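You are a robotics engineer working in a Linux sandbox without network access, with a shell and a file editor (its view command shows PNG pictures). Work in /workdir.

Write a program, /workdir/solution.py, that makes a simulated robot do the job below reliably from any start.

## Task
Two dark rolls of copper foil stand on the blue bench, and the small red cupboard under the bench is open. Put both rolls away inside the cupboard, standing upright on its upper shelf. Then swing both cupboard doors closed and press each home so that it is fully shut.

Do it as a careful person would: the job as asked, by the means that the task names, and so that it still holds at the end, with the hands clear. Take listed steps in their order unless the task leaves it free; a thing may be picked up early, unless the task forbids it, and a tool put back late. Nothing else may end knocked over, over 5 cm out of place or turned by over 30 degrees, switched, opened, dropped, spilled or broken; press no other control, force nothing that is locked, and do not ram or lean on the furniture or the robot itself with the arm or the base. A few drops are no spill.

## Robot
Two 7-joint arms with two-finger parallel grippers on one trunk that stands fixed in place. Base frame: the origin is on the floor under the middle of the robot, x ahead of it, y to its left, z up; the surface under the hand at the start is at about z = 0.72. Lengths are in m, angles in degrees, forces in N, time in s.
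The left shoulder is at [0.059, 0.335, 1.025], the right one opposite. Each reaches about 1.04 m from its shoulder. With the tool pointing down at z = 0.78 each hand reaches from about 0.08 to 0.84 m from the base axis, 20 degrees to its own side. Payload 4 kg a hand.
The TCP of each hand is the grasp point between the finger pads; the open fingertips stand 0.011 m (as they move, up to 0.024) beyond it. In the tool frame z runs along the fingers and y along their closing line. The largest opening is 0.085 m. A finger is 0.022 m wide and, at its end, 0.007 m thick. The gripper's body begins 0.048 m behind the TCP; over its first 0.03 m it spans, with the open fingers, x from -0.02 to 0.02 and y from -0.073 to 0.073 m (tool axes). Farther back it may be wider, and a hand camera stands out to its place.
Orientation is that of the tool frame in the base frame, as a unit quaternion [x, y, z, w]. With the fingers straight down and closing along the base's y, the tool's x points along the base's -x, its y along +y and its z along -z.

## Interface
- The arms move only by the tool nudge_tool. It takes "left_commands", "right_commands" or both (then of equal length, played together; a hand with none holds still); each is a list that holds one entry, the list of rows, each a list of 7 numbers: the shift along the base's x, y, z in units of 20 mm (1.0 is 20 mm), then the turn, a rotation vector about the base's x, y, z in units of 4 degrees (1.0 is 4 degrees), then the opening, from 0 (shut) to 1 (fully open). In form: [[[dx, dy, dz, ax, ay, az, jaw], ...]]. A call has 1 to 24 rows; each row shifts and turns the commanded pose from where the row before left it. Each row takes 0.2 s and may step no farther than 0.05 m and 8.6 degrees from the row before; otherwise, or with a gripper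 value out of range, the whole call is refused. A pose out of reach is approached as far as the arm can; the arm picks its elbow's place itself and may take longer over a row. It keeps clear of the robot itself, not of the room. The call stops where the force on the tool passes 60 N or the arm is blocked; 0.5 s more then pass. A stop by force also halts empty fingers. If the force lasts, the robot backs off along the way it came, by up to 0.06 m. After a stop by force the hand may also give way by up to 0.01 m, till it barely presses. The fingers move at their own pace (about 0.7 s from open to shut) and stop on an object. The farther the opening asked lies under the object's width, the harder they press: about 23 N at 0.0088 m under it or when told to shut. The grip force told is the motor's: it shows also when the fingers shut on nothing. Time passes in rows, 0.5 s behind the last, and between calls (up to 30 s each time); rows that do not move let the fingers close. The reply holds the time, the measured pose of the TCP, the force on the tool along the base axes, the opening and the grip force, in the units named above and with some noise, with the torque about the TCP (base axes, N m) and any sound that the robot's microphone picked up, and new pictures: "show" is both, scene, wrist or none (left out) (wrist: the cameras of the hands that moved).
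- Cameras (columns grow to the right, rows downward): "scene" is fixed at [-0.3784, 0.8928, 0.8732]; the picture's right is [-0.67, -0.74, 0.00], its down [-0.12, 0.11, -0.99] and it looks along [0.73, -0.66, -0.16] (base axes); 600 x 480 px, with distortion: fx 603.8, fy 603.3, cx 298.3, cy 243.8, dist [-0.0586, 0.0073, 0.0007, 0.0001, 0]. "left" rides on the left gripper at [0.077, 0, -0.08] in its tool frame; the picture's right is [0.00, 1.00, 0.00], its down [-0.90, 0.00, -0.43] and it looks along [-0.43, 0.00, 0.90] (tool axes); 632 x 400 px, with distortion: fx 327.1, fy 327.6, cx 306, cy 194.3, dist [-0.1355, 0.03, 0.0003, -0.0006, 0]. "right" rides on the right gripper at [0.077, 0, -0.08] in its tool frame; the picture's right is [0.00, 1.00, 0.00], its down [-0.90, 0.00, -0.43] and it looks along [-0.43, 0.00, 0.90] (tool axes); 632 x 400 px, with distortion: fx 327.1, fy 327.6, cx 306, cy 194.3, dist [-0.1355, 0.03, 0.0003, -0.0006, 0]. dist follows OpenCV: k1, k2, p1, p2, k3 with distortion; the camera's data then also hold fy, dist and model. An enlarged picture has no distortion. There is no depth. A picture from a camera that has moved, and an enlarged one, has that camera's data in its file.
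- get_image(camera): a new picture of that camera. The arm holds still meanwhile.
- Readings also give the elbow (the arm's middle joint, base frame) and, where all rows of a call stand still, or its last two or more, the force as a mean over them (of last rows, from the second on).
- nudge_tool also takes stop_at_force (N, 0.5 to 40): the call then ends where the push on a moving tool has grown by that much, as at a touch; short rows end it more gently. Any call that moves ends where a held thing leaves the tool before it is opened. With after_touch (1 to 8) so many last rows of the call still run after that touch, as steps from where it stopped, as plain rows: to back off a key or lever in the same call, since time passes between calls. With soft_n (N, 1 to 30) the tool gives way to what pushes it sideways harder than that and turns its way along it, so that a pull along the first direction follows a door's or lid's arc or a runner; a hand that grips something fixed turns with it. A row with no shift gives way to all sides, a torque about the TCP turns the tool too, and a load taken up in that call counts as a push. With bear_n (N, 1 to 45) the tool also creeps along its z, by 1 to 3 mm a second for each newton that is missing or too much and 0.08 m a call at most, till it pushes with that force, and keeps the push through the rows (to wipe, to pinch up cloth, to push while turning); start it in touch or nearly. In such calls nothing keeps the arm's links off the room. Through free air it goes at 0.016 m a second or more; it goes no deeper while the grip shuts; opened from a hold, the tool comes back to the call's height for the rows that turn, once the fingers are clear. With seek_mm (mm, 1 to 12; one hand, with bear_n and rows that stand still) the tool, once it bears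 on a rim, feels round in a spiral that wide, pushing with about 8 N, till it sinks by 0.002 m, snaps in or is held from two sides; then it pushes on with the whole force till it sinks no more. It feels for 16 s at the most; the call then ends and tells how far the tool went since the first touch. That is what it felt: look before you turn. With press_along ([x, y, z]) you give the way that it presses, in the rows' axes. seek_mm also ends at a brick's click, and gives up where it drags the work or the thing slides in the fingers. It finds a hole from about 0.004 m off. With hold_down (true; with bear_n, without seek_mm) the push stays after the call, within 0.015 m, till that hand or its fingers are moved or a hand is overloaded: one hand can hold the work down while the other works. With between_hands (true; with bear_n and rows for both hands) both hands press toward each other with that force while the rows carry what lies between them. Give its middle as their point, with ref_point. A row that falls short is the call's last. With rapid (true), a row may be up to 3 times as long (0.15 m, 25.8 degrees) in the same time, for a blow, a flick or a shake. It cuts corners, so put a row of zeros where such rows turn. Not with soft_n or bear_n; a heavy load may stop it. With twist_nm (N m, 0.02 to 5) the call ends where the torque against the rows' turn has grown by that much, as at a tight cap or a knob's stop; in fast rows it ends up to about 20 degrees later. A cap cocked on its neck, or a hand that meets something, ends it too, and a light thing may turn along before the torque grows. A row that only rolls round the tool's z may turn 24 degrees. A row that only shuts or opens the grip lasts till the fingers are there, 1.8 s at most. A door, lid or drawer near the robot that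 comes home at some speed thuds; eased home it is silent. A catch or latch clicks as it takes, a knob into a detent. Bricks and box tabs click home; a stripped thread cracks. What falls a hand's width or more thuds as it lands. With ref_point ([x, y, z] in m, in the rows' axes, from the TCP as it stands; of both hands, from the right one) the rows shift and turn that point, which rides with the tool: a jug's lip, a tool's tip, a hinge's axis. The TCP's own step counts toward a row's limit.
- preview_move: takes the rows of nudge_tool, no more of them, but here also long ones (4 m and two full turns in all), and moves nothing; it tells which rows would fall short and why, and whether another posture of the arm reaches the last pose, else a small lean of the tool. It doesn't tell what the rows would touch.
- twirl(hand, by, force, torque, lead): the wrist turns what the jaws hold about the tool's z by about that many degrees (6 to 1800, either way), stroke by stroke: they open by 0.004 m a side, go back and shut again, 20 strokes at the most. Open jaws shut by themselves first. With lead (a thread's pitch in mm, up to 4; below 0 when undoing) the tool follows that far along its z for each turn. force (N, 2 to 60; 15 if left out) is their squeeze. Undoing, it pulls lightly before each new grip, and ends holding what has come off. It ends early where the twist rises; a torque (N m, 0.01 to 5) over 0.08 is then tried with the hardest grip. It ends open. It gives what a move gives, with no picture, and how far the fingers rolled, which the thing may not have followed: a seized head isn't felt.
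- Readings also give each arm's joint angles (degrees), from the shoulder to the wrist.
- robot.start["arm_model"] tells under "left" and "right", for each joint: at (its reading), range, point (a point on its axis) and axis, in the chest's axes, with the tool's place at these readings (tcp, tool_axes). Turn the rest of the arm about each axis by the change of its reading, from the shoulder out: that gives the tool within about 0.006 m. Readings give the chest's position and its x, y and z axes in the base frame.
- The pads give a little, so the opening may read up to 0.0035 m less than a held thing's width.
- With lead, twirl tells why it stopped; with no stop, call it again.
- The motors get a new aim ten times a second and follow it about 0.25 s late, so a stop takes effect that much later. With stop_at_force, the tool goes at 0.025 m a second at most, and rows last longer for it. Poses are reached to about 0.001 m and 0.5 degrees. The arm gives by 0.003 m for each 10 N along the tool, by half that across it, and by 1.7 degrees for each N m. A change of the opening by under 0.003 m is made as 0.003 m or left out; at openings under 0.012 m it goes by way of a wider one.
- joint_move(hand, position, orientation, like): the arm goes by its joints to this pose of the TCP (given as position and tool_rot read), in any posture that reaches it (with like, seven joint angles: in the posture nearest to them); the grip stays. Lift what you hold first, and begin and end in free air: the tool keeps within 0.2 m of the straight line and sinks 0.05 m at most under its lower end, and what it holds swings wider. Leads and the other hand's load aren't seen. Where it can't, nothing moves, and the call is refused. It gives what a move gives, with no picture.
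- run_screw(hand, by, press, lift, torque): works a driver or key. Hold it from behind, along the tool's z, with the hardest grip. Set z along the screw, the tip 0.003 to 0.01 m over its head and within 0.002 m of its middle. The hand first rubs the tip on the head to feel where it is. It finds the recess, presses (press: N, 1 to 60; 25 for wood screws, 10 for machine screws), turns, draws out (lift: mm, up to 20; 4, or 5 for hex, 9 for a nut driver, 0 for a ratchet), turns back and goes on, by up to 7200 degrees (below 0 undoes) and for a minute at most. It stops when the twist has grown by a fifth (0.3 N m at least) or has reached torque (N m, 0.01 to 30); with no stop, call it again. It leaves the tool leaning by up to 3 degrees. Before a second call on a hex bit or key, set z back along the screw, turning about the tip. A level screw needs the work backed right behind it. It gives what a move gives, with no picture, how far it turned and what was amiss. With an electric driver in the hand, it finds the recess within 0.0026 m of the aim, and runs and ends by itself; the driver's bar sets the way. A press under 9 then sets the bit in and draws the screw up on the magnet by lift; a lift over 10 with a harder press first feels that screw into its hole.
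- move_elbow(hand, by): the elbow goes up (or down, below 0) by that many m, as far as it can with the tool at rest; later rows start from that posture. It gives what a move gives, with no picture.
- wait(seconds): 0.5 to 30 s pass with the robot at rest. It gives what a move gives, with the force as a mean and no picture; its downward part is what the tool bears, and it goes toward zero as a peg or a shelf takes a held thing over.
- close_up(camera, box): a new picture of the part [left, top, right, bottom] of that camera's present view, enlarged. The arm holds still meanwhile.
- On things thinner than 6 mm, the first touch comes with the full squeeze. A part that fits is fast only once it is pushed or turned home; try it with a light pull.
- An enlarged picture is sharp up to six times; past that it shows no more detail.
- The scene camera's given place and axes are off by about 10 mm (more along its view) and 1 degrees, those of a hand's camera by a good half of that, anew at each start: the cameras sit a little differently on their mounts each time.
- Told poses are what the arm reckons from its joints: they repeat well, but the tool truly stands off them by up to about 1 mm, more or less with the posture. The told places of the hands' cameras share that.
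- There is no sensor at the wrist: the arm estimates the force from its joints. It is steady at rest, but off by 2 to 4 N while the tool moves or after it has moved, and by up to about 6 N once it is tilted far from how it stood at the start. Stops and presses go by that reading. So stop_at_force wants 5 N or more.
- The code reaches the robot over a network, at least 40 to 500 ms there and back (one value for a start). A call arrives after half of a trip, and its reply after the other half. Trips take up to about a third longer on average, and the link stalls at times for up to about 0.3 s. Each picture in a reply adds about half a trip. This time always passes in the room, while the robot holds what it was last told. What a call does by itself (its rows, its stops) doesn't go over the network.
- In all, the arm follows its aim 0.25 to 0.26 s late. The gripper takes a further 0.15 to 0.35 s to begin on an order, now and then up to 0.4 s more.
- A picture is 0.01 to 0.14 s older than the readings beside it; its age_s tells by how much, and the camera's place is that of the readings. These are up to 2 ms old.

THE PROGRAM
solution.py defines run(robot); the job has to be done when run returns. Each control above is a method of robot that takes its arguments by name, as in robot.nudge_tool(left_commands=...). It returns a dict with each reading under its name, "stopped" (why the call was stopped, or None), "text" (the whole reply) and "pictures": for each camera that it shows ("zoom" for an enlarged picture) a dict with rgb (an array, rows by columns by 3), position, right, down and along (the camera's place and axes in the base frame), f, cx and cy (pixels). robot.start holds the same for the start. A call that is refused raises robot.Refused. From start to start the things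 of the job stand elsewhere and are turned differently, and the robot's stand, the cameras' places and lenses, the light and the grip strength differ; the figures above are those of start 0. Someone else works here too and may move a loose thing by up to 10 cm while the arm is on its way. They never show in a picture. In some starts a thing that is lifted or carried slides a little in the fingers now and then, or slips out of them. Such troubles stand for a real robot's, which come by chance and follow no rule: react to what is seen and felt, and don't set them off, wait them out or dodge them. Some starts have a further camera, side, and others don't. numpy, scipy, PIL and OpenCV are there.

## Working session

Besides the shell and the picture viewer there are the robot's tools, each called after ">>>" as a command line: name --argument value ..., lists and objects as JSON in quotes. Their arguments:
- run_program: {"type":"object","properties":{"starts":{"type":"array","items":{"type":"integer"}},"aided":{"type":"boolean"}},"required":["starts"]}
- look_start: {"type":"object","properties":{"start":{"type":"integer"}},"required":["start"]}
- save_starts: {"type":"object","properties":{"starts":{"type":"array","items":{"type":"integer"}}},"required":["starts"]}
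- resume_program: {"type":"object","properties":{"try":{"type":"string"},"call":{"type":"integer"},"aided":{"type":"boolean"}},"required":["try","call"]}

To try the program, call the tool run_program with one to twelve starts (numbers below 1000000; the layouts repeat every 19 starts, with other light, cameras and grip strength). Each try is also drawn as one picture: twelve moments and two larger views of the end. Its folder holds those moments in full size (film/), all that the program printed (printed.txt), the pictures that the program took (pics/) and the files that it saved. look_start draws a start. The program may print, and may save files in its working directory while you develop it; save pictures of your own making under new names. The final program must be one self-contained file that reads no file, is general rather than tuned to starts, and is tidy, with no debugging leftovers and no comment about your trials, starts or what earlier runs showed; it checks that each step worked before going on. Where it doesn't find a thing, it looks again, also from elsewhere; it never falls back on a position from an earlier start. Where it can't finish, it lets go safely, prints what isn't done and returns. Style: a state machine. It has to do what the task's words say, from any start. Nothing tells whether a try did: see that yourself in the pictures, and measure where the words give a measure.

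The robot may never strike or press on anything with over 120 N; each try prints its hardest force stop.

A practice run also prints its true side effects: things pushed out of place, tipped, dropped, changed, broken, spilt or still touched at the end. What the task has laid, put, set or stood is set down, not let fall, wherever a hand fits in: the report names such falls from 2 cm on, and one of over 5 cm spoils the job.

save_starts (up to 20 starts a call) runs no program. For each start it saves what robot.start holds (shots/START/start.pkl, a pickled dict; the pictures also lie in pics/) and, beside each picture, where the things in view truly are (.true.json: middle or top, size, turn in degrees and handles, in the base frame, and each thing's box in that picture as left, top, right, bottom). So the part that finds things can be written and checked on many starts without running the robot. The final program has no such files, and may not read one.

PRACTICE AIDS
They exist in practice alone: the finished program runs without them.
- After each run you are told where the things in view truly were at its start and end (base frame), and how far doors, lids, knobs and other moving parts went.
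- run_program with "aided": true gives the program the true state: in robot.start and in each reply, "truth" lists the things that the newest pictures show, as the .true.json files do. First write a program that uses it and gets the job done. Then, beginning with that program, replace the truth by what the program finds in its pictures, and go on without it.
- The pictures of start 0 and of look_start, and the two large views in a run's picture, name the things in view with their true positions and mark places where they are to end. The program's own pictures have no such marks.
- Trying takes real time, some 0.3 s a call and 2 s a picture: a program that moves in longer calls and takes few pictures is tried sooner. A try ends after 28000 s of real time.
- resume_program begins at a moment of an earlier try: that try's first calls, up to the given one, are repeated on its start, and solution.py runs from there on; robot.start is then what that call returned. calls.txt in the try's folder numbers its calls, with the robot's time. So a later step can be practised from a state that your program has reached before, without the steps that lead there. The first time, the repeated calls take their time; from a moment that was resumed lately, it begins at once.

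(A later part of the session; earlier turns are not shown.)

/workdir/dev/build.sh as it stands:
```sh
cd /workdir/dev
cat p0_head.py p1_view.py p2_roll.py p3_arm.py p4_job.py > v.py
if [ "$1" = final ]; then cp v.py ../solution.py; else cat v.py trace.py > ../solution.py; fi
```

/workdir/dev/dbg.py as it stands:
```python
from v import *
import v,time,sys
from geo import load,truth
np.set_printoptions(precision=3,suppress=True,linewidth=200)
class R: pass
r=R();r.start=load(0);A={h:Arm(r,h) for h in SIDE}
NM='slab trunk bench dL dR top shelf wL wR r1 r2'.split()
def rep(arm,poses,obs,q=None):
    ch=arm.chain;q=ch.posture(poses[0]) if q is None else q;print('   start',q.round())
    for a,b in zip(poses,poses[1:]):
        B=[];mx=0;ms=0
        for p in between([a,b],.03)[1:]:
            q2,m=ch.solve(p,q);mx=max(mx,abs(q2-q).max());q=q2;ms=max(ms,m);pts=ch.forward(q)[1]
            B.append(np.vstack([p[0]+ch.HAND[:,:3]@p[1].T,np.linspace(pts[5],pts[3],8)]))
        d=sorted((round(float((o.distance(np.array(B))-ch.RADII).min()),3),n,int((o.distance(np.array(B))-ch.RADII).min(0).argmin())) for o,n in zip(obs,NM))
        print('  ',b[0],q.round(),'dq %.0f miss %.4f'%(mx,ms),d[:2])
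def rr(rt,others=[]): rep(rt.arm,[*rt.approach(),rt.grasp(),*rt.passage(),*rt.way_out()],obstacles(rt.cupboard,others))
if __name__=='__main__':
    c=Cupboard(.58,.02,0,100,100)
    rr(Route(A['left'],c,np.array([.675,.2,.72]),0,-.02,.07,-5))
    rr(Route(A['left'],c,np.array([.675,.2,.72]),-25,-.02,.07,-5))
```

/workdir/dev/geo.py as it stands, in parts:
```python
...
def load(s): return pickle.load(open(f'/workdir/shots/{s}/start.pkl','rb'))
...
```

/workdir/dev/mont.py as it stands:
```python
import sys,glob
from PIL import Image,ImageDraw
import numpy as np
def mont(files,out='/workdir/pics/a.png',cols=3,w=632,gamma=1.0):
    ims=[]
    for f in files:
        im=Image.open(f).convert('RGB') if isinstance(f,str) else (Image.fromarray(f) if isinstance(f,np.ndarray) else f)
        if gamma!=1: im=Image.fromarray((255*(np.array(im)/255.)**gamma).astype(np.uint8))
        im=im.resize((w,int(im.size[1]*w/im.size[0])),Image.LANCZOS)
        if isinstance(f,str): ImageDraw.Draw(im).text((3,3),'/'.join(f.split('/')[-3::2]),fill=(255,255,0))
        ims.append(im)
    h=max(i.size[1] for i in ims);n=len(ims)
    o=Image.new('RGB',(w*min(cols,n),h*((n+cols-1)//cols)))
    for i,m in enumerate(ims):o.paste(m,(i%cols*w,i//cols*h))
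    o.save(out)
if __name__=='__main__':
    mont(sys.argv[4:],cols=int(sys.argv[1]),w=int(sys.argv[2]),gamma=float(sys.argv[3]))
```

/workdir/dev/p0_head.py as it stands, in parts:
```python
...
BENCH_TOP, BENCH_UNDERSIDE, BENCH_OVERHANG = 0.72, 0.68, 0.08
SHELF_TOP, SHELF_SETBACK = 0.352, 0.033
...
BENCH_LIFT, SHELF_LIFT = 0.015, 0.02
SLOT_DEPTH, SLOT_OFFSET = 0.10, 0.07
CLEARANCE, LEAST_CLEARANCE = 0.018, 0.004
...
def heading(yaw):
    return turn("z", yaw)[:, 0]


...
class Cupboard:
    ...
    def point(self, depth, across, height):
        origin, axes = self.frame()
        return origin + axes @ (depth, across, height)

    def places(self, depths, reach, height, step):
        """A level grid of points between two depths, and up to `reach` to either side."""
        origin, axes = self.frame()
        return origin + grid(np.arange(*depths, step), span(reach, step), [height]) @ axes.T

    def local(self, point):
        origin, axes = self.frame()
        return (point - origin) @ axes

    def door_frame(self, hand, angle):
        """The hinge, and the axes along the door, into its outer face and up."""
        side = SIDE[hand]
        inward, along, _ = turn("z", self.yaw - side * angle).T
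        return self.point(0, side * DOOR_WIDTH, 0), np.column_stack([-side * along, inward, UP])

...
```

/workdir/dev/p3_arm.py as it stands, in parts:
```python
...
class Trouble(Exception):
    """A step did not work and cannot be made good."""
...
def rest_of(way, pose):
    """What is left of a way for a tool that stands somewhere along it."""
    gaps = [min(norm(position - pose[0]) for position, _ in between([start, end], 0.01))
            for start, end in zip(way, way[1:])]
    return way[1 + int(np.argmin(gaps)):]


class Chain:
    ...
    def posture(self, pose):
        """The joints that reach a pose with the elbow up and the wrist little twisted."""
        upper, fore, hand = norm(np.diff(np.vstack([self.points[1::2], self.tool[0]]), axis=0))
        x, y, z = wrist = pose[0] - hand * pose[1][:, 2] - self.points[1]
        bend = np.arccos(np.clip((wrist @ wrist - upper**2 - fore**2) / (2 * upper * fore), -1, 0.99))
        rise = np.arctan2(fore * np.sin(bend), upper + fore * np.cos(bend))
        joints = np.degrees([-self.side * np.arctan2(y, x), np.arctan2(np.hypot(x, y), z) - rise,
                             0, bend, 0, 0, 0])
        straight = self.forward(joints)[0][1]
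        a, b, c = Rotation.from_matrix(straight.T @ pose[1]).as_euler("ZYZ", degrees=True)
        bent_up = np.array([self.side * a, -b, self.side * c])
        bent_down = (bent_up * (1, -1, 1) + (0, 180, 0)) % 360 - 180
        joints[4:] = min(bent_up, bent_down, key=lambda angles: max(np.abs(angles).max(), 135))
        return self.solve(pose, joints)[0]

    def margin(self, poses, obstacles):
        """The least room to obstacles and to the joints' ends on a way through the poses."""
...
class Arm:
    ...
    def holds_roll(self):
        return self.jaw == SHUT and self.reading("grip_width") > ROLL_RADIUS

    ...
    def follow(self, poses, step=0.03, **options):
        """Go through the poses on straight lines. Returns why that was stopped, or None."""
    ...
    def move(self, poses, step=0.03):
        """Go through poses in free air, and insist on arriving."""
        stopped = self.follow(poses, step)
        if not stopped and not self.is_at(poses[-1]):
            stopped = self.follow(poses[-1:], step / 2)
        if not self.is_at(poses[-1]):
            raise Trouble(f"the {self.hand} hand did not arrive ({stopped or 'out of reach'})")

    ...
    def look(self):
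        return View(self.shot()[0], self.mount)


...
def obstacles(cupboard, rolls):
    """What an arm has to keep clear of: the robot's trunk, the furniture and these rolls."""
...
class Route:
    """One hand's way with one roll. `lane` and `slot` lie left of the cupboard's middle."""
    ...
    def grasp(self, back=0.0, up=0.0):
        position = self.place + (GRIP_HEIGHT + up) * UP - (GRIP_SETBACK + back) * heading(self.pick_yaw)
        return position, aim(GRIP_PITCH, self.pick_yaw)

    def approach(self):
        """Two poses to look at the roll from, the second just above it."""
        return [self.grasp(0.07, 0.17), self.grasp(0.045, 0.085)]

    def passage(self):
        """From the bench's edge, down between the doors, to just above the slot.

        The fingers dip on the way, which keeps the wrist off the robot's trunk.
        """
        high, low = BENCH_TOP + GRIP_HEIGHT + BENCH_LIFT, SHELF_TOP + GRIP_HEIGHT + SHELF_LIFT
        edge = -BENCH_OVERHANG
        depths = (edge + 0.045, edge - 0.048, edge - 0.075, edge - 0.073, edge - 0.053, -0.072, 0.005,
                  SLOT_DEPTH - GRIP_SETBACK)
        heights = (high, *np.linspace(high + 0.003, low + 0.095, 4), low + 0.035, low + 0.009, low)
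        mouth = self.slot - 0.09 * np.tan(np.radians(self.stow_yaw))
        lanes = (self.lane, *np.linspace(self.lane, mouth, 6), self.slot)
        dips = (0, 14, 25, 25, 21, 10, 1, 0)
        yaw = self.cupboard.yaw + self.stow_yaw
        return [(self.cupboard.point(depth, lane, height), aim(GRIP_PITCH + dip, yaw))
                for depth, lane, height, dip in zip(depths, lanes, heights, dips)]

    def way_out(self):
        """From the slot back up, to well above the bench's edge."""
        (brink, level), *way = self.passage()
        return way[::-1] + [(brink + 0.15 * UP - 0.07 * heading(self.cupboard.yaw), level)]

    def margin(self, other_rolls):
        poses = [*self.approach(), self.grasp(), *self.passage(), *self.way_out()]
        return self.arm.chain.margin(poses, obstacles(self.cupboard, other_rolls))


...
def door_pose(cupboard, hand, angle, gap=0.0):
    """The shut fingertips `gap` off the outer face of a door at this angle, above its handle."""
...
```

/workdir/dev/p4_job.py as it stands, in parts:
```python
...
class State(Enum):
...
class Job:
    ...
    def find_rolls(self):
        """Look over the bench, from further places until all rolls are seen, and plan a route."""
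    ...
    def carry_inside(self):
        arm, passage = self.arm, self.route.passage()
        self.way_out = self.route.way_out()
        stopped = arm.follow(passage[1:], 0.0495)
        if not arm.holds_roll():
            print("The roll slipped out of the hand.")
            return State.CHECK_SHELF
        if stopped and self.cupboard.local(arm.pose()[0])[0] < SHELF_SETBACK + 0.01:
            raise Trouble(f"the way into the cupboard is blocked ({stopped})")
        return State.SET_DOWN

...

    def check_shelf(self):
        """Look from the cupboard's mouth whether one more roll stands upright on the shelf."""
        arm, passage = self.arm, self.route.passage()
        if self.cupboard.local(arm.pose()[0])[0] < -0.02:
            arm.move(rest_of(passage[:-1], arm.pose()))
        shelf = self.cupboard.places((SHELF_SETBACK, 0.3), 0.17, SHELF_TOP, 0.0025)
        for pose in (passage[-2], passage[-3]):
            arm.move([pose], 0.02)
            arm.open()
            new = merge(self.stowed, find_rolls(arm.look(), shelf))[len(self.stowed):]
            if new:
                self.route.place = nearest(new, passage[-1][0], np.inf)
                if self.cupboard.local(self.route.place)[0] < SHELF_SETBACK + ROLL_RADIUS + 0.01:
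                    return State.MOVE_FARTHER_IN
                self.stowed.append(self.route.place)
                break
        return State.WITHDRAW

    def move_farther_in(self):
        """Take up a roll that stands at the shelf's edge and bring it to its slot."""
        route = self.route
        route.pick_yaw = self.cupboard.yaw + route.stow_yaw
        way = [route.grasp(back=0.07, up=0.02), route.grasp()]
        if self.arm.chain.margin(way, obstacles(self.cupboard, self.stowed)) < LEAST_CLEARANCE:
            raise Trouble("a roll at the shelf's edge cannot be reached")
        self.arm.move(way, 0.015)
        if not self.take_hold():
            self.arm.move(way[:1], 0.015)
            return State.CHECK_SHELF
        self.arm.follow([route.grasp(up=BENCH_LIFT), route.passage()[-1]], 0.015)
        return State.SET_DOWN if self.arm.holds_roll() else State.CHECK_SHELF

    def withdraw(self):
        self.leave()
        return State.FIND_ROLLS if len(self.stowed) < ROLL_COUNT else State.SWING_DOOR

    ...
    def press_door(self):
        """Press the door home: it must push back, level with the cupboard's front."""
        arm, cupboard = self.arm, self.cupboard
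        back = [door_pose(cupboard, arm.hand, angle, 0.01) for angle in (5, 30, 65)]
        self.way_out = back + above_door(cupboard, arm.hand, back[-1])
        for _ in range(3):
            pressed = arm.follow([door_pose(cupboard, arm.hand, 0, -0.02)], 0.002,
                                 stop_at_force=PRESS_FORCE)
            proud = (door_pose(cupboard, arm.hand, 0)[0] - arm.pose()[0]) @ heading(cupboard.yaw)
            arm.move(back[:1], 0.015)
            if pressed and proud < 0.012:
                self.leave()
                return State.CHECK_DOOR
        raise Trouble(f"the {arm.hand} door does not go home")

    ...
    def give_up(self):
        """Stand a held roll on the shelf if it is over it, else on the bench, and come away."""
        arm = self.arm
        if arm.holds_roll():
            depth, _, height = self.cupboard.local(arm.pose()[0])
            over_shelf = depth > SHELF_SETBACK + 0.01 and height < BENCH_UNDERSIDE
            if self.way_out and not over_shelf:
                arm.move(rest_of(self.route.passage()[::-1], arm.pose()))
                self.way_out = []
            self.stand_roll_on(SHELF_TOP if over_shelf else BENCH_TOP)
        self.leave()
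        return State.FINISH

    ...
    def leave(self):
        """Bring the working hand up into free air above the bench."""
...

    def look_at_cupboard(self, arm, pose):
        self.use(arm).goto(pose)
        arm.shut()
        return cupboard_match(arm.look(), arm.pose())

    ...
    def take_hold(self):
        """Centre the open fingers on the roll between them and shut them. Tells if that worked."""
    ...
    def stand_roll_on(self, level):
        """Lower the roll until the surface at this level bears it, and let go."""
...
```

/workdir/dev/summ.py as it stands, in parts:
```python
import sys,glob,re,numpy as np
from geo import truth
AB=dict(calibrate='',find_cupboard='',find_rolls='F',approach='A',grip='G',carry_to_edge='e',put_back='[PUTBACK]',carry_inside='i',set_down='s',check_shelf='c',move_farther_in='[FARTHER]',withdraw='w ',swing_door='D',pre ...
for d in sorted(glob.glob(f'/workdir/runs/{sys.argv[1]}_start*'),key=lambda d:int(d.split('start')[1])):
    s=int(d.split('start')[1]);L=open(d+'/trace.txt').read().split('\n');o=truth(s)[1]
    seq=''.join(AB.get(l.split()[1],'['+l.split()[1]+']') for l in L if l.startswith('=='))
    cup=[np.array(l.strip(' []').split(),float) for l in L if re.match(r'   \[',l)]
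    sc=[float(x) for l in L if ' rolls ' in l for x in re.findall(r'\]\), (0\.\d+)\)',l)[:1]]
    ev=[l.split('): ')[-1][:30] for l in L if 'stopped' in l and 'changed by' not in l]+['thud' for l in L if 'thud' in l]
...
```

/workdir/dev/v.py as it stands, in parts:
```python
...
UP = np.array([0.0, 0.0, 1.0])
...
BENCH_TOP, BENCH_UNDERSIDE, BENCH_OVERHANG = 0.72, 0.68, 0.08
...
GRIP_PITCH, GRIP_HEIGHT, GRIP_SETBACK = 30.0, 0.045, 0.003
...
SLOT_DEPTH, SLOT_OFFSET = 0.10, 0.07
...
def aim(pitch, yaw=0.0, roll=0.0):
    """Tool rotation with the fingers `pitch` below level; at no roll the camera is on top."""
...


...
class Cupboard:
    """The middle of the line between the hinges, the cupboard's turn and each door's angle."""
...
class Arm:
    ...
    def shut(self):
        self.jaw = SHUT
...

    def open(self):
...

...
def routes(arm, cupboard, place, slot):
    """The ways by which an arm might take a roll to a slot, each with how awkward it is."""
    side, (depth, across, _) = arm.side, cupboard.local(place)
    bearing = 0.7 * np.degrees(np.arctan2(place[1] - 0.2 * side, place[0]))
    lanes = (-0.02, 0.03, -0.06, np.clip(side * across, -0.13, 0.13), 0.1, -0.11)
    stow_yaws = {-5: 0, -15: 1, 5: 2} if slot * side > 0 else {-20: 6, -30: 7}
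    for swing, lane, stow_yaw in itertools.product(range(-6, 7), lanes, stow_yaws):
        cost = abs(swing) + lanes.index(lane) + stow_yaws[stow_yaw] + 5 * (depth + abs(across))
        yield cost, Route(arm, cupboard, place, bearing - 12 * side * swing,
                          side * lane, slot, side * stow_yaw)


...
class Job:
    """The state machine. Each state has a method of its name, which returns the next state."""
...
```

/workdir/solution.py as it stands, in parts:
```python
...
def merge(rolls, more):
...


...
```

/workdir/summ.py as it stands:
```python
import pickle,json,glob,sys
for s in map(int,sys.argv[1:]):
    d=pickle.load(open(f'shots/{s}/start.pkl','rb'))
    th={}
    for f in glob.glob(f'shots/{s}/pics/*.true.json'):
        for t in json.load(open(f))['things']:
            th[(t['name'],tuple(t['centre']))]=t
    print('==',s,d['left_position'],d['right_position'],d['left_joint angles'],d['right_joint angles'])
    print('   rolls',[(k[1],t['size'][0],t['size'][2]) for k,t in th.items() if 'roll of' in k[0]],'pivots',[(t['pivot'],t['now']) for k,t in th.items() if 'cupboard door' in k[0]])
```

```bash
cd /workdir && sh dev/build.sh final; python3 dev/summ.py 010; for s in 20 35; do grep -E "^==|^   \[|stowed" runs/010_start$s/trace.txt | cut -c1-120 | awk '{printf "%s | ", $0} END {print ""}' | sed 's/== //g'; done; grep -A12 "== move_farther" runs/010_start20/trace.txt | cut -c1-170
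```

```text
20 1 FAGeisc[FARTHER]scw FAGeicw FAGeiscw DkDkDpkDpk. cup (([-1,0]),([-0,98,101]),([0,0])) min 0.32 []
35 16 FAGeisc[FARTHER]scw FAGeicw FAGeiscw DkDkDpkDpk. cup (([-0,2]),([-0,98,100]),([0,0])) min 0.5 []
calibrate left 0.0 | find_cupboard left 11.8 |    [  0.5789  -0.0299  -0.0193  97.9575 101.0784] | find_rolls right 46.8 | approach right 56.3 | grip right 76.5 | carry_to_edge right 80.0 | carry_inside right 82.2 | set_down right 86.2 | check_shelf right 90.7 |   stowed [] | move_farther_in right 92.0 | set_down right 98.6 | check_shelf right 103.6 |   stowed [array([ 0.6785, -0.0998,  0.352 ])] | withdraw right 105.2 | find_rolls right 110.9 | approach right 116.7 | grip left 136.1 | carry_to_edge left 138.7 | carry_inside left 141.9 | check_shelf left 155.0 |   stowed [array([ 0.6785, -0.0998,  0.352 ])] | withdraw left 160.8 | find_rolls left 165.8 | approach left 171.9 | grip left 185.5 | carry_to_edge left 188.9 | carry_inside left 190.1 | set_down left 194.2 | check_shelf left 198.8 |   stowed [array([ 0.6785, -0.0998,  0.352 ]), array([0.68  , 0.0385, 0.352 ])] | withdraw left 200.6 | swing_door left 206.2 | check_door left 244.0 |    [  0.5789  -0.0299  -0.0193  25.     101.0784] | swing_door left 252.4 | check_door right 291.1 |    [ 0.5789 -0.0299 -0.0193 25.     25.    ] | swing_door right 298.3 | press_door left 322.3 | check_door left 331.3 |    [ 0.5789 -0.0299 -0.0193  0.     25.    ] | swing_door left 338.6 | press_door right 362.3 | check_door right 371.2 |    [ 0.5789 -0.0299 -0.0193  0.      0.    ] | finish right 379.5 | 
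calibrate left 0.0 | find_cupboard left 12.0 |    [ 0.6298  0.0719 -0.1116 98.3554 99.5859] | find_rolls right 46.3 | approach right 55.3 | grip left 75.2 | carry_to_edge left 78.4 | carry_inside left 80.9 | set_down left 84.9 | check_shelf left 89.7 |   stowed [] | move_farther_in left 90.8 | set_down left 96.9 | check_shelf left 101.5 |   stowed [array([0.7304, 0.1413, 0.352 ])] | withdraw left 103.0 | find_rolls left 108.6 | approach left 113.7 | grip right 132.0 | carry_to_edge right 134.4 | carry_inside right 137.6 | check_shelf right 150.2 |   stowed [array([0.7304, 0.1413, 0.352 ])] | withdraw right 155.8 | find_rolls right 160.7 | approach right 166.8 | grip right 178.8 | carry_to_edge right 181.5 | carry_inside right 182.7 | set_down right 186.6 | check_shelf right 191.1 |   stowed [array([0.7304, 0.1413, 0.352 ]), array([0.732 , 0.0029, 0.352 ])] | withdraw right 192.7 | swing_door right 198.4 | check_door left 235.9 |    [ 0.6298  0.0719 -0.1116 20.     99.5859] | swing_door left 242.6 | check_door right 279.9 |    [ 0.6298  0.0719 -0.1116 20.     25.    ] | swing_door right 287.0 | press_door left 310.2 | check_door left 318.8 |    [ 0.6298  0.0719 -0.1116  0.     25.    ] | swing_door left 326.8 | press_door right 350.1 | check_door right 358.7 |    [ 0.6298  0.0719 -0.1116  0.      0.    ] | finish right 366.0 | 
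== move_farther_in right 92.0
     n7 r 94.4 [ 0.6327 -0.1006  0.3966] [ 36. 112.   3.  72. -30. -62.  -5.] F [-4.  -1.8 -0.7] w 0.0853 0.1  
     shot 14
     rolls [(array([ 0.6372, -0.0998,  0.3527]), 0.62)]
     n2 r 97.2 [ 0.6331 -0.1007  0.3971] [ 36. 112.   3.  72. -30. -62.  -5.] F [-4.  -2.1 -0.8] w 0.0592 38.7  
     n4 r 98.6 [ 0.6756 -0.1004  0.4172] [ 34. 109.   4.  70. -28. -57.  -4.] F [-3.4 -1.8 -2.4] w 0.0592 38.5  
== set_down right 98.6
     n13 r 101.6 [ 0.6769 -0.0998  0.3972] [ 34. 112.   4.  65. -29. -55.  -3.] F [-2.9 -1.3 -0.9] w 0.0592 38.2 stopped in row 11 (right hand): the force on the tool cha
     shot 15
     rolls [(array([ 0.6812, -0.0992,  0.3523]), 0.64)]
     n2 r 103.6 [ 0.6754 -0.1     0.3973] [ 34. 112.   4.  65. -29. -56.  -3.] F [-3.  -1.8 -1.2] w 0.0853 0.1  
== check_shelf right 103.6
     n5 r 105.2 [ 0.5848 -0.1077  0.426 ] [ 38. 109.   1.  84. -30. -70.  -8.] F [-3.1 -0.3 -1.5] w 0.0853 0.1  
```

```bash
cd /workdir && grep -n -B3 -E "\), 0\.3[0-9]?\)" runs/010_start20/trace.txt runs/009_start29/trace.txt | cut -c1-220; python3 - <<'E'
import sys,glob,pickle,re
sys.path.insert(0,'/workdir/dev')
from mont import mont
fs=[]
for d in ('runs/010_start20','runs/009_start29'):
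    L=open(d+'/trace.txt').read().split('\n'); S=pickle.load(open(d+'/shots.pkl','rb'))
    for i,l in enumerate(L):
        if re.search(r'\), 0\.3\d?\)',l):
            fs.append(S[int(L[i-1].split()[1])][3]['rgb'])
mont(fs,cols=2,w=500,gamma=0.8)
E
```

```text
runs/010_start20/trace.txt-122-== find_rolls left 165.8
runs/010_start20/trace.txt-123-     jm l 171.9 [0.5698 0.2202 1.12  ] [ 26.   2.   6. 107.  27.  32. -38.] F [-2.9  1.  -0.2] w 0.0853 0.0  
runs/010_start20/trace.txt-124-     shot 26
runs/010_start20/trace.txt:125:     rolls [(array([ 0.5463, -0.0526,  0.72  ]), 0.32)]
--
runs/009_start29/trace.txt-21-     jm r 56.3 [ 0.5704 -0.2204  1.12  ] [ 30.   2.  10. 107.  26.  32. -37.] F [ 0.2 -1.7  0.2] w 0.0 34.6  
runs/009_start29/trace.txt-22-     n2 r 58.1 [ 0.5702 -0.2204  1.1201] [ 30.   2.  10. 107.  26.  32. -37.] F [ 0.2 -1.7  0.3] w 0.0853 0.1  
runs/009_start29/trace.txt-23-     shot 6
runs/009_start29/trace.txt:24:     rolls [(array([ 0.6873, -0.3096,  0.72  ]), 0.63), (array([ 0.6319, -0.0473,  0.72  ]), 0.35)]
--
runs/009_start29/trace.txt-36-     rolls [(array([ 0.6308, -0.0428,  0.72  ]), 0.63)]
runs/009_start29/trace.txt-37-     jm r 78.2 [ 0.57   -0.2198  1.1198] [ 18.   2.  -2. 107.  27.  32. -38.] F [-0.5 -2.3  0.8] w 0.0853 0.0  
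runs/009_start29/trace.txt-38-     shot 9
runs/009_start29/trace.txt:39:     rolls [(array([ 0.6877, -0.3095,  0.72  ]), 0.6), (array([ 0.6326, -0.0471,  0.72  ]), 0.31)]
--
runs/009_start29/trace.txt-105-== find_rolls right 154.8
runs/009_start29/trace.txt-106-     jm r 160.0 [ 0.5703 -0.2198  1.1208] [ 27.   2.   7. 107.  26.  32. -37.] F [ 0.6 -0.9 -0.2] w 0.0853 0.0  
runs/009_start29/trace.txt-107-     shot 23
runs/009_start29/trace.txt:108:     rolls [(array([ 0.6139, -0.0111,  0.72  ]), 0.35)]
```

View /workdir/pics/a.png

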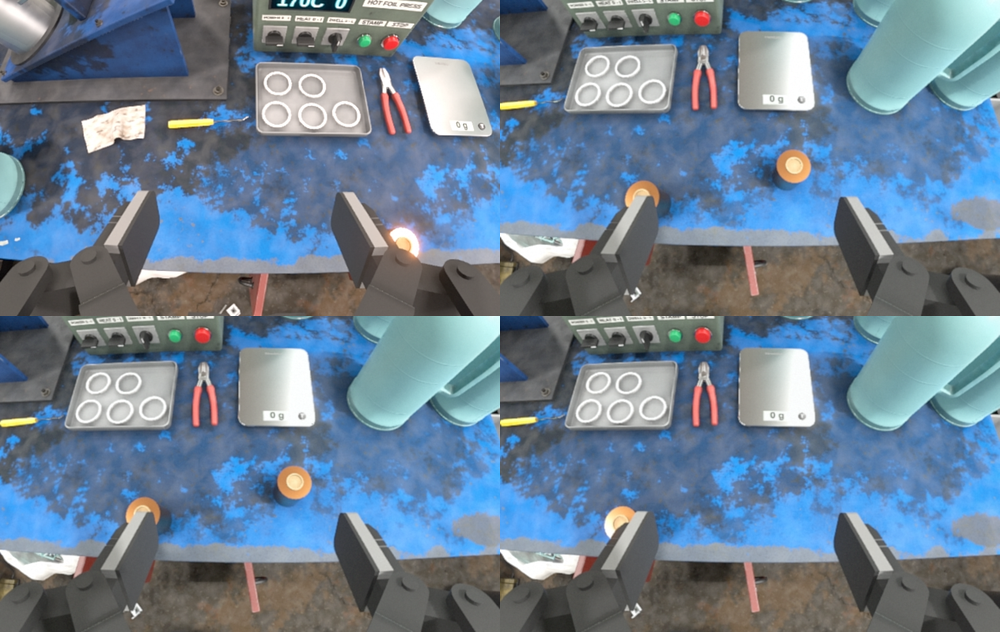

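```bash
cd /workdir && for d in runs/009* runs/010*; do grep -B1 "  stowed" $d/trace.txt | grep rolls | tail -1 | sed 's/array//g' | cut -c1-120; done
```

```text
     rolls [(([0.6784, 0.0383, 0.352 ]), 0.58), (([ 0.6767, -0.1016,  0.352 ]), 0.52)]
     rolls [(([0.7339, 0.0886, 0.352 ]), 0.57), (([ 0.7354, -0.0498,  0.352 ]), 0.42)]
     rolls [(([ 0.6799, -0.0905,  0.352 ]), 0.5), (([0.6792, 0.047 , 0.352 ]), 0.52)]
     rolls [(([0.6842, 0.0951, 0.352 ]), 0.61), (([ 0.6776, -0.0408,  0.352 ]), 0.43)]
     rolls [(([ 0.7327, -0.1029,  0.352 ]), 0.6), (([0.7404, 0.0338, 0.352 ]), 0.47)]
     rolls [(([0.6788, 0.0418, 0.352 ]), 0.57), (([ 0.6851, -0.0951,  0.352 ]), 0.5)]
     rolls [(([0.7314, 0.0027, 0.352 ]), 0.57), (([0.7307, 0.1418, 0.352 ]), 0.48)]
     rolls [(([0.783 , 0.1389, 0.352 ]), 0.6), (([0.7799, 0.0014, 0.352 ]), 0.46)]
     rolls [(([ 0.678 , -0.1016,  0.352 ]), 0.55), (([0.68  , 0.0385, 0.352 ]), 0.54)]
     rolls [(([0.7324, 0.1437, 0.352 ]), 0.5), (([0.732 , 0.0029, 0.352 ]), 0.58)]
```

```bash
cd /workdir && python3 - <<'E'
p='dev/p4_job.py'
s=open(p).read()
old=s[s.index("    def check_shelf(self):"):s.index("    def withdraw(self):")]
new='''    def check_shelf(self):
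        """Count, from the cupboard's mouth, the rolls that stand upright well in on the shelf."""
        arm, cupboard = self.arm, self.cupboard
        if cupboard.depth(arm.pose()[0]) < -0.02:
            arm.move(rest_of(self.route.passage()[:-1], arm.pose()))
        shelf, seen = cupboard.places((SHELF_SETBACK, 0.3), 0.17, SHELF_TOP, 0.0025), []
        for pose in self.route.shelf_lookouts():
            arm.move([pose], 0.02)
            arm.open()
            seen = merge(seen, find_rolls(arm.look(), shelf))
            if len(seen) > len(self.stowed):
                break
        self.stowed = [roll for roll in seen if cupboard.depth(roll) > LEAST_DEPTH]
        if len(self.stowed) < len(seen):
            self.route.place = min(seen, key=cupboard.depth)
            return State.MOVE_FARTHER_IN
        return State.WITHDRAW

    def move_farther_in(self):
        """Take up a roll that stands at the shelf's edge and bring it to its slot."""
        arm, route = self.arm, self.route
        route.pick_yaw = self.cupboard.yaw + route.stow_yaw
        before, around, slot = route.grasp(back=0.07, up=0.02), route.grasp(), route.passage()[-1]
        room = arm.chain.margin([before, around, slot], obstacles(self.cupboard, self.stowed))
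        if room < LEAST_CLEARANCE:
            raise Trouble("a roll at the shelf's edge cannot be moved in")
        arm.move([before, around], 0.015)
        if not self.take_hold():
            arm.move([before], 0.015)
            return State.CHECK_SHELF
        arm.follow([route.grasp(up=SHELF_LIFT), slot], 0.015)
        return State.SET_DOWN if arm.holds_roll() else State.CHECK_SHELF

'''
s=s.replace(old,new)
s=s.replace('''        if stopped and self.cupboard.local(arm.pose()[0])[0] < SHELF_SETBACK + 0.01:
''','''        if stopped and not self.is_over_shelf():
''')
old=s[s.index("        if arm.holds_roll():\n            depth, _, height"):s.index("        self.leave()\n        return State.FINISH")]
new='''        if arm.holds_roll() and self.is_over_shelf():
            self.stand_roll_on(SHELF_TOP)
        elif arm.holds_roll():
            if self.way_out:
                arm.move(rest_of(self.route.passage()[::-1], arm.pose()))
                self.way_out = []
            self.stand_roll_on(BENCH_TOP)
'''
s=s.replace(old,new)
s=s.replace('''    def look_at_cupboard(self, arm, pose):''','''    def is_over_shelf(self):
        depth, _, height = self.cupboard.local(self.arm.pose()[0])
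        return depth > SHELF_SETBACK + 0.01 and height < BENCH_UNDERSIDE

    def look_at_cupboard(self, arm, pose):''')
s=s.replace('''            proud = (door_pose(cupboard, arm.hand, 0)[0] - arm.pose()[0]) @ heading(cupboard.yaw)
''','''            proud = home - cupboard.depth(arm.pose()[0])
''')
s=s.replace('''        for _ in range(3):
            pressed =''','''        home = cupboard.depth(door_pose(cupboard, arm.hand, 0)[0])
        for _ in range(3):
            pressed =''')
open(p,'w').write(s)

p='dev/p0_head.py'
s=open(p).read()
s=s.replace("SLOT_DEPTH, SLOT_OFFSET = 0.10, 0.07","SLOT_DEPTH, LEAST_DEPTH, SLOT_OFFSET = 0.10, 0.073, 0.07")
s=s.replace('''    def door_frame(self''','''    def depth(self, point):
        return self.local(point)[0]

    def door_frame(self''')
open(p,'w').write(s)

p='dev/p3_arm.py'
s=open(p).read()
s=s.replace('''    def way_out(self):''','''    def shelf_lookouts(self):
        """Poses to see the shelf from: just before the slot, farther back, and in the middle."""
        *_, back, mouth, _ = self.passage()
        middle = self.cupboard.point(self.cupboard.depth(back[0]), 0, back[0][2]), back[1]
        return [mouth, back, middle]

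    def way_out(self):''')
open(p,'w').write(s)
E
sh dev/build.sh final; python3 -m pyflakes solution.py 2>&1 | head; awk 'length>100 {print FILENAME": "FNR": "length}' dev/p*.py; cat dev/t_stress.py
```

```text
python3.13: No module named pyflakes
dev/p3_arm.py: 83: 102
dev/p3_arm.py: 224: 104
dev/p3_arm.py: 238: 102
from dbg import *
rng=np.random.default_rng(int(sys.argv[1]));arms=list(A.values());n=0;T=[];TR={s:truth(s) for s in range(19)}
for it in range(130):
    tr,o=TR[it%19];c=Cupboard(o[0]+rng.normal()*.002,o[1]+rng.normal()*.003,rng.normal()*.3,99+rng.normal(),99+rng.normal())
    w=[t-[0,0,.042] for t in tr];k=rng.integers(2);w[k]=w[k]+heading(rng.uniform(0,360))*rng.uniform(.06,.1)
    if norm(w[0]-w[1])<.065 or c.local(w[k])[0]<-.06:continue
    st=[];t=time.time();w0=[c.local(p)[:2] for p in w];n+=1
    try:
        while w:
            rt=choose_route(arms,c,w,st);w=[p for p in w if p is not rt.place];m=rt.margin(w+st)
            if m<.017 or abs(rt.pick_yaw)>60:print(it%19,o[:2],w0,len(st),rt.arm.hand,round(rt.pick_yaw),rt.slot,round(m,3))
            st.append(c.point(SLOT_DEPTH,rt.slot,SHELF_TOP))
    except Trouble: print('FAIL',it%19,o[:2],w0,len(st))
    T.append(time.time()-t)
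print(n,np.sort(T)[-5:])
```

```bash
cd /workdir && python3 - <<'E'
p='dev/p3_arm.py'
s=open(p).read()
s=s.replace('''        bend = np.arccos(np.clip((wrist @ wrist - upper**2 - fore**2) / (2 * upper * fore), -1, 0.99))
''','''        cosine = (wrist @ wrist - upper**2 - fore**2) / (2 * upper * fore)
        bend = np.arccos(np.clip(cosine, -1, 0.99))
''')
s=s.replace('''        position = self.place + (GRIP_HEIGHT + up) * UP - (GRIP_SETBACK + back) * heading(self.pick_yaw)
        return position, aim(GRIP_PITCH, self.pick_yaw)
''','''        offset = (GRIP_HEIGHT + up) * UP - (GRIP_SETBACK + back) * heading(self.pick_yaw)
        return self.place + offset, aim(GRIP_PITCH, self.pick_yaw)
''')
s=s.replace('''        edge = -BENCH_OVERHANG
        depths = (edge + 0.045, edge - 0.048, edge - 0.075, edge - 0.073, edge - 0.053, -0.072, 0.005,
                  SLOT_DEPTH - GRIP_SETBACK)
''','''        before_edge = np.array([-0.045, 0.048, 0.075, 0.073, 0.053])
        depths = (*(-BENCH_OVERHANG - before_edge), -0.072, 0.005, SLOT_DEPTH - GRIP_SETBACK)
''')
open(p,'w').write(s)
E
sh dev/build.sh final; cd dev; cat > t_look.py <<'E'
from dbg import *
arms=list(A.values())
for x,y in ((0.58,-0.03),(0.58,0.07),(0.68,-0.03),(0.68,0.07)):
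    c=Cupboard(x,y,0,100,100)
    for arm in arms:
        out=[]
        for slot,yaws in ((0.07,(-5,-15,5)),(-0.07,(-20,-30))):
            for yw in yaws:
                r=Route(arm,c,c.point(0.05,0.1*arm.side,BENCH_TOP),0,-0.02*arm.side,slot*arm.side,yw*arm.side)
                st=[c.point(SLOT_DEPTH,s,SHELF_TOP) for s in (0.07,-0.07)]
                L=r.shelf_lookouts()
                poses=[*r.approach(),r.grasp(),*r.passage()[:-1],*L,*rest_of(r.way_out(),L[-1])]
                out.append((round(float(r.margin([])),3),round(float(arm.chain.margin(poses,obstacles(c,st))),3)))
        print(x,y,arm.hand,out)
E
python3 t_look.py
```

```text
0.58 -0.03 left [(0.022, 0.022), (-0.0, -0.0), (0.022, 0.022), (0.025, 0.025), (0.025, 0.025)]
0.58 -0.03 right [(0.022, 0.022), (-0.0, -0.0), (0.022, 0.022), (0.025, 0.025), (0.018, 0.018)]
0.58 0.07 left [(0.022, 0.022), (-0.0, -0.0), (0.022, 0.022), (0.01, 0.01), (-inf, -inf)]
0.58 0.07 right [(0.022, 0.022), (-0.0, -0.0), (0.022, 0.022), (0.025, 0.025), (0.025, 0.025)]
0.68 -0.03 left [(0.023, 0.024), (-0.0, -0.0), (0.025, 0.025), (-inf, 0.025), (0.019, 0.025)]
0.68 -0.03 right [(0.023, 0.024), (-0.0, -0.0), (0.025, 0.025), (0.025, 0.025), (0.025, 0.025)]
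0.68 0.07 left [(0.023, 0.024), (-0.0, -0.0), (0.025, 0.025), (0.025, 0.025), (0.025, 0.025)]
0.68 0.07 right [(0.023, 0.024), (-0.0, -0.0), (0.014, 0.025), (-inf, 0.025), (-inf, 0.025)]
```

```bash
cd /workdir && sed -i 's/{-5: 0, -15: 1, 5: 2}/{-5: 0, 5: 2}/' dev/p3_arm.py && sh dev/build.sh && cat > dev/h2.py <<'E'


# fault injection: one arm for both rolls; first roll at the edge; empty passage; then (left arm only) a blocked passage
_count = Counter()
_carry, _choose = Job.carry_inside, choose_route
_used = []
def choose_route(arms, cupboard, waiting, stowed):
    route = _choose(_used[:1] or arms, cupboard, waiting, stowed)
    _used.append(route.arm)
    return route
def carry_inside(self):
    _count["c"] += 1
    arm, passage = self.arm, self.route.passage()
    if _count["c"] == 1:
        self.way_out = self.route.way_out()
        p, r = passage[-1]
        arm.follow(passage[1:-1] + [(p - 0.042 * heading(self.cupboard.yaw), r)], 0.0495)
        return State.SET_DOWN
    if _count["c"] == 2:
        self.stand_roll_on(BENCH_TOP)
        p, r = arm.pose()
        arm.move([(p - 0.075 * heading(self.cupboard.yaw + self.route.stow_yaw) + 0.02 * UP, r), passage[1]], 0.01)
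        arm.shut()
    if _count["c"] == 3 and arm.hand == "left":
        self.way_out = self.route.way_out()
        arm.follow(passage[1:4], 0.0495)
        raise Trouble("injected block")
    return _carry(self)
Job.carry_inside = carry_inside
E
cat dev/v.py dev/h2.py dev/trace.py > solution.py
```

```text
(no output)
```

>>> run_program --starts '[20,35]' --aided true

```text
start 20: the program ran to its end; ended at 347 s after 146 calls; force stops 0; side effects: none; picture: runs/011_start20/film.png
truly, at the start (base frame, m): roll of copper foil middle [0.63, 0.249, 0.762], turned 121.0 degrees; top red cupboard shelf top [0.812, -0.03, 0.352], turned -90.0 degrees; roll of copper foil middle [0.699, -0.057, 0.762], turned -172.0 degrees; left red cupboard door middle [0.483, 0.172, 0.341], turned to 100.0 degrees (shut 0.0, open 105.0); right red cupboard door middle [0.483, -0.232, 0.341], turned to 100.0 degrees (shut 0.0, open 105.0); masking tape middle [0.66, 0.119, 0.652], turned -77.0 degrees; gasket pick middle [0.807, 0.298, 0.728], turned -86.0 degrees; gasket ring middle [0.825, 0.15, 0.728]; gasket ring middle [0.822, 0.07, 0.727]; masking tape middle [0.66, -0.048, 0.652], turned -78.0 degrees; gasket tray middle [0.865, 0.07, 0.731], turned -90.0 degrees; bench scale tare button middle [0.804, -0.345, 0.739], slid to -0.0 (shut 0.0, open 0.002); gasket ring middle [0.905, 0.144, 0.728]; white rag middle [0.795, 0.512, 0.724], its own corners [[0.808, 0.594, 0.728], [0.852, 0.449, 0.722], [0.768, 0.44, 0.724], [0.733, 0.562, 0.723]], 91% lying open
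truly, at the end (base frame, m): left red cupboard door middle [0.589, 0.067, 0.341], turned to -0.0 degrees (shut 0.0, open 105.0); right red cupboard door middle [0.589, -0.127, 0.341], turned to -0.0 degrees (shut 0.0, open 105.0); trimmed flask shell middle [0.662, 0.806, 0.903], turned 60.0 degrees; untrimmed flask shell middle [0.852, -0.563, 0.903], turned -110.0 degrees
truly, parts that move: left red cupboard door turns from 0 (shut) to 105 (open) degrees: 100 at the start, -0 to 100 on the way, -0 at the end; right red cupboard door turns from 0 (shut) to 105 (open) degrees: 100 at the start, 0 to 100 on the way, -0 at the end; bench scale tare button slides from 0 (shut) to 2 (open) mm: -0 at the start, -0 to -0 on the way, -0 at the end; stamp button of the foil press slides from 0 (shut) to 6 (open) mm: -0 at the start, -0 to -0 on the way, -0 at the end; dwell switch of the foil press turns from 0 (shut) to 90 (open) degrees: 0 at the start, 0 to 0 on the way, 0 at the end
The roll slipped out of the hand.
Both rolls stowed, both doors shut.

start 35: the program ran to its end; ended at 211 s after 100 calls; force stops 0; side effects: none; picture: runs/011_start35/film.png
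truly, at the start (base frame, m): roll of copper foil middle [0.756, 0.257, 0.762], turned 55.0 degrees; roll of copper foil middle [0.649, -0.253, 0.762], turned 103.0 degrees; left red cupboard door middle [0.533, 0.272, 0.341], turned to 100.0 degrees (shut 0.0, open 105.0); right red cupboard door middle [0.533, -0.132, 0.341], turned to 100.0 degrees (shut 0.0, open 105.0); gasket pick middle [0.857, 0.398, 0.728], turned -86.0 degrees; bench scale tare button middle [0.854, -0.245, 0.739], slid to -0.0 (shut 0.0, open 0.002); gasket ring middle [0.875, 0.25, 0.728]
truly, at the end (base frame, m): roll of copper foil middle [0.729, 0.142, 0.394], turned 46.0 degrees; roll of copper foil middle [0.598, 0.052, 0.762], turned 96.0 degrees; left red cupboard door middle [0.533, 0.272, 0.341], turned to 100.0 degrees (shut 0.0, open 105.0); right red cupboard door middle [0.533, -0.132, 0.341], turned to 100.0 degrees (shut 0.0, open 105.0); trimmed flask shell middle [0.712, 0.906, 0.903], turned 60.0 degrees
truly, parts that move: left red cupboard door turns from 0 (shut) to 105 (open) degrees: 100 at the start, 100 to 100 on the way, 100 at the end; right red cupboard door turns from 0 (shut) to 105 (open) degrees: 100 at the start, 100 to 100 on the way, 100 at the end; bench scale tare button slides from 0 (shut) to 2 (open) mm: -0 at the start, -0 to -0 on the way, -0 at the end; power switch of the foil press turns from 0 (shut) to 90 (open) degrees: 90 at the start, 90 to 90 on the way, 90 at the end; heat switch of the foil press turns from 0 (shut) to 90 (open) degrees: 90 at the start, 90 to 90 on the way, 90 at the end; dwell switch of the foil press turns from 0 (shut) to 90 (open) degrees: 0 at the start, 0 to 0 on the way, 0 at the end; stamp button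 of the foil press slides from 0 (shut) to 6 (open) mm: -0 at the start, -0 to -0 on the way, -0 at the end; stop button of the foil press slides from 0 (shut) to 6 (open) mm: -0 at the start, -0 to -0 on the way, -0 at the end
The roll slipped out of the hand.
CARRY_INSIDE: injected block
Not done: only 1 of 2 rolls stand on the shelf; the left door is not shut; the right door is not shut
```

```bash
cd /workdir && sh dev/build.sh final; python3 dev/summ.py 011; awk '/== check_shelf/{p=1} p{print} /stowed/{p=0}' runs/011_start20/trace.txt | sed 's/array//g' | cut -c1-130 | tail -32; python3 - <<'E'
import ast,re
src=open('/workdir/solution.py').read()
t=ast.parse(src)
names=set()
for n in ast.walk(t):
    if isinstance(n,(ast.FunctionDef,ast.ClassDef)): names.add(n.name)
    if isinstance(n,ast.Name) and isinstance(n.ctx,ast.Store): names.add(n.id)
    if isinstance(n,ast.alias): names.add(n.asname or n.name)
print([n for n in names if len(re.findall(r'\b'+n+r'\b',src))<2])
print(max(map(len,src.split('\n'))),len(src.split('\n')))
E
```

```text
20 1 FAGe[PUTBACK]w FAGeisc[FARTHER]scw FAGeicw FAGeiscw DpkDpk. cup (([-1,-2]),([0,99,100]),([0,0])) min 0.48 ['the held thing left the tool; ']
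35 16 FAGeisc[FARTHER]scw FAGeicw FAGei[GIVEUP]. cup (([-0,2]),([-0,98,100]),([98,100])) min 0.5 []
== check_shelf right 123.7
     n3 r 124.9 [ 0.5842 -0.1092  0.4262] [ 39. 108.   2.  85. -30. -69.  -9.] F [-3.3 -0.8 -1.4] w 0.0853 0.1  
     shot 18
     rolls [(([ 0.638 , -0.1009,  0.352 ]), 0.58)]
  stowed []
== check_shelf right 135.2
     n5 r 137.0 [ 0.5839 -0.109   0.4258] [ 39. 109.   2.  85. -31. -70.  -9.] F [-3.8 -2.  -0.7] w 0.0853 0.1  
     shot 21
     rolls [(([ 0.6725, -0.102 ,  0.352 ]), 0.52)]
  stowed [([ 0.6725, -0.102 ,  0.352 ])]
== check_shelf right 188.1
     n5 r 189.7 [0.5848 0.006  0.4263] [ 40. 108.  -1.  78. -19. -65.  -1.] F [-3.5 -0.6 -1.7] w 0.0 31.1  
     n2 r 191.7 [0.5836 0.0057 0.4264] [ 40. 108.  -1.  79. -19. -65.  -1.] F [-4.2 -0.5 -1.8] w 0.0853 0.1  
     shot 29
     rolls []
     n5 r 193.8 [0.5065 0.0018 0.4521] [ 43. 100.  -5.  95. -22. -66.  -1.] F [-2.1 -0.5 -1.5] w 0.0853 0.0  
     shot 30
     rolls [(([ 0.6733, -0.1012,  0.352 ]), 0.49)]
     n2 r 195.0 [ 0.5072 -0.0312  0.4512] [ 40. 101.  -3.  98. -19. -69.  -3.] F [-3.3 -1.9 -1.5] w 0.0853 0.1  
     shot 31
     rolls [(([ 0.6733, -0.1013,  0.352 ]), 0.5)]
  stowed [([ 0.6733, -0.1012,  0.352 ])]
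== check_shelf right 242.2
     n6 r 244.2 [0.5837 0.0058 0.4257] [ 43. 108.   2.  78. -21. -64.  -5.] F [-2.9 -1.5 -0.3] w 0.0853 0.1  
     shot 40
     rolls [(([0.6781, 0.0384, 0.352 ]), 0.48)]
     n5 r 246.9 [0.5059 0.0013 0.4515] [ 46. 100.  -2.  95. -24. -64.  -4.] F [-2.8 -0.2 -0.8] w 0.0853 0.0  
     shot 41
     rolls [(([ 0.6732, -0.1015,  0.352 ]), 0.53)]
  stowed [([0.6781, 0.0384, 0.352 ]), ([ 0.6732, -0.1015,  0.352 ])]
['carry_to_edge', 'withdraw', 'finish', 'swing_door', 'calibrate', 'check_door', 'grip', 'check_shelf', 'give_up', 'set_down', 'move_farther_in', 'press_door', 'carry_inside', 'put_back']
100 948
```

```bash
cd /workdir && grep -B8 -A14 "held thing left" runs/011_start20/trace.txt | sed 's/array//g' | cut -c1-210
```

```text
     rolls [(([ 0.6983, -0.0579,  0.72  ]), 0.73)]
     n21 r 77.0 [ 0.6949 -0.0585  0.7659] [ 31.  61.  -2. 106. -28. -50.   8.] F [-3.8 -0.7 -1.2] w 0.0853 0.1  
== grip right 77.0
     shot 10
     rolls [(([ 0.6996, -0.0573,  0.7201]), 0.73)]
     n1 r 78.3 [ 0.6957 -0.0575  0.7653] [ 31.  61.  -1. 106. -29. -49.   8.] F [-4.3 -0.3 -2. ] w 0.0853 0.1  
     n2 r 80.6 [ 0.6957 -0.0574  0.7656] [ 31.  61.  -1. 106. -29. -49.   8.] F [-4.4 -0.3 -1.9] w 0.0596 38.2  
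== carry_to_edge right 80.6
     n7 r 82.4 [ 0.5801 -0.0236  0.78  ] [ 44.  58.  -5. 118. -44. -60.   7.] F [-3.2 -2.4 -1.4] w 0.0248 2.0 stopped in row 6 (right hand): the held thing left the tool; the commanded  
== put_back right 82.4
== withdraw right 82.4
     n7 r 84.4 [ 0.5797 -0.0236  0.9196] [ 46.  37.  -2. 120. -56. -45.  24.] F [-3.2 -1.3 -1.5] w 0.0 30.2  
== find_rolls right 84.4
     jm r 89.4 [ 0.5699 -0.2199  1.1202] [ 28.   2.   8. 107.  26.  32. -38.] F [-1.7  0.  -2.4] w 0.0 29.7  
     n2 r 91.4 [ 0.5699 -0.2199  1.1204] [ 28.   2.   8. 107.  26.  32. -37.] F [-1.7  0.1 -2.4] w 0.0853 0.1  
     shot 11
     rolls [(([ 0.6505, -0.0351,  0.72  ]), 0.62)]
     jm l 95.0 [0.5696 0.2197 1.1196] [ 14.   3.  -7. 106.  29.  32. -40.] F [-3.   1.7  1.4] w 0.0853 0.1  
     shot 12
     rolls [(([0.6301, 0.2477, 0.72  ]), 0.68), (([ 0.6539, -0.0342,  0.72  ]), 0.6)]
  waiting [([ 0.6505, -0.0351,  0.72  ]), ([0.6301, 0.2477, 0.72  ])] route right [ 0.6505 -0.0351  0.72  ] 10 0.02 -0.07 5
== approach right 91.4
     jm l 98.7 [0.4599 0.5804 1.0501] [-16.  -2.  18. 135.  20.  -9. -17.] F [-1.6  0.2 -1.1] w 0.0853 0.0  
```

```bash
cd /workdir && sh dev/build.sh final && md5sum solution.py && grep -nE "pickle|open\(\"|trace|truth" solution.py
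```

```text
d177c7b669aba13cf900be8555c24820  solution.py
```

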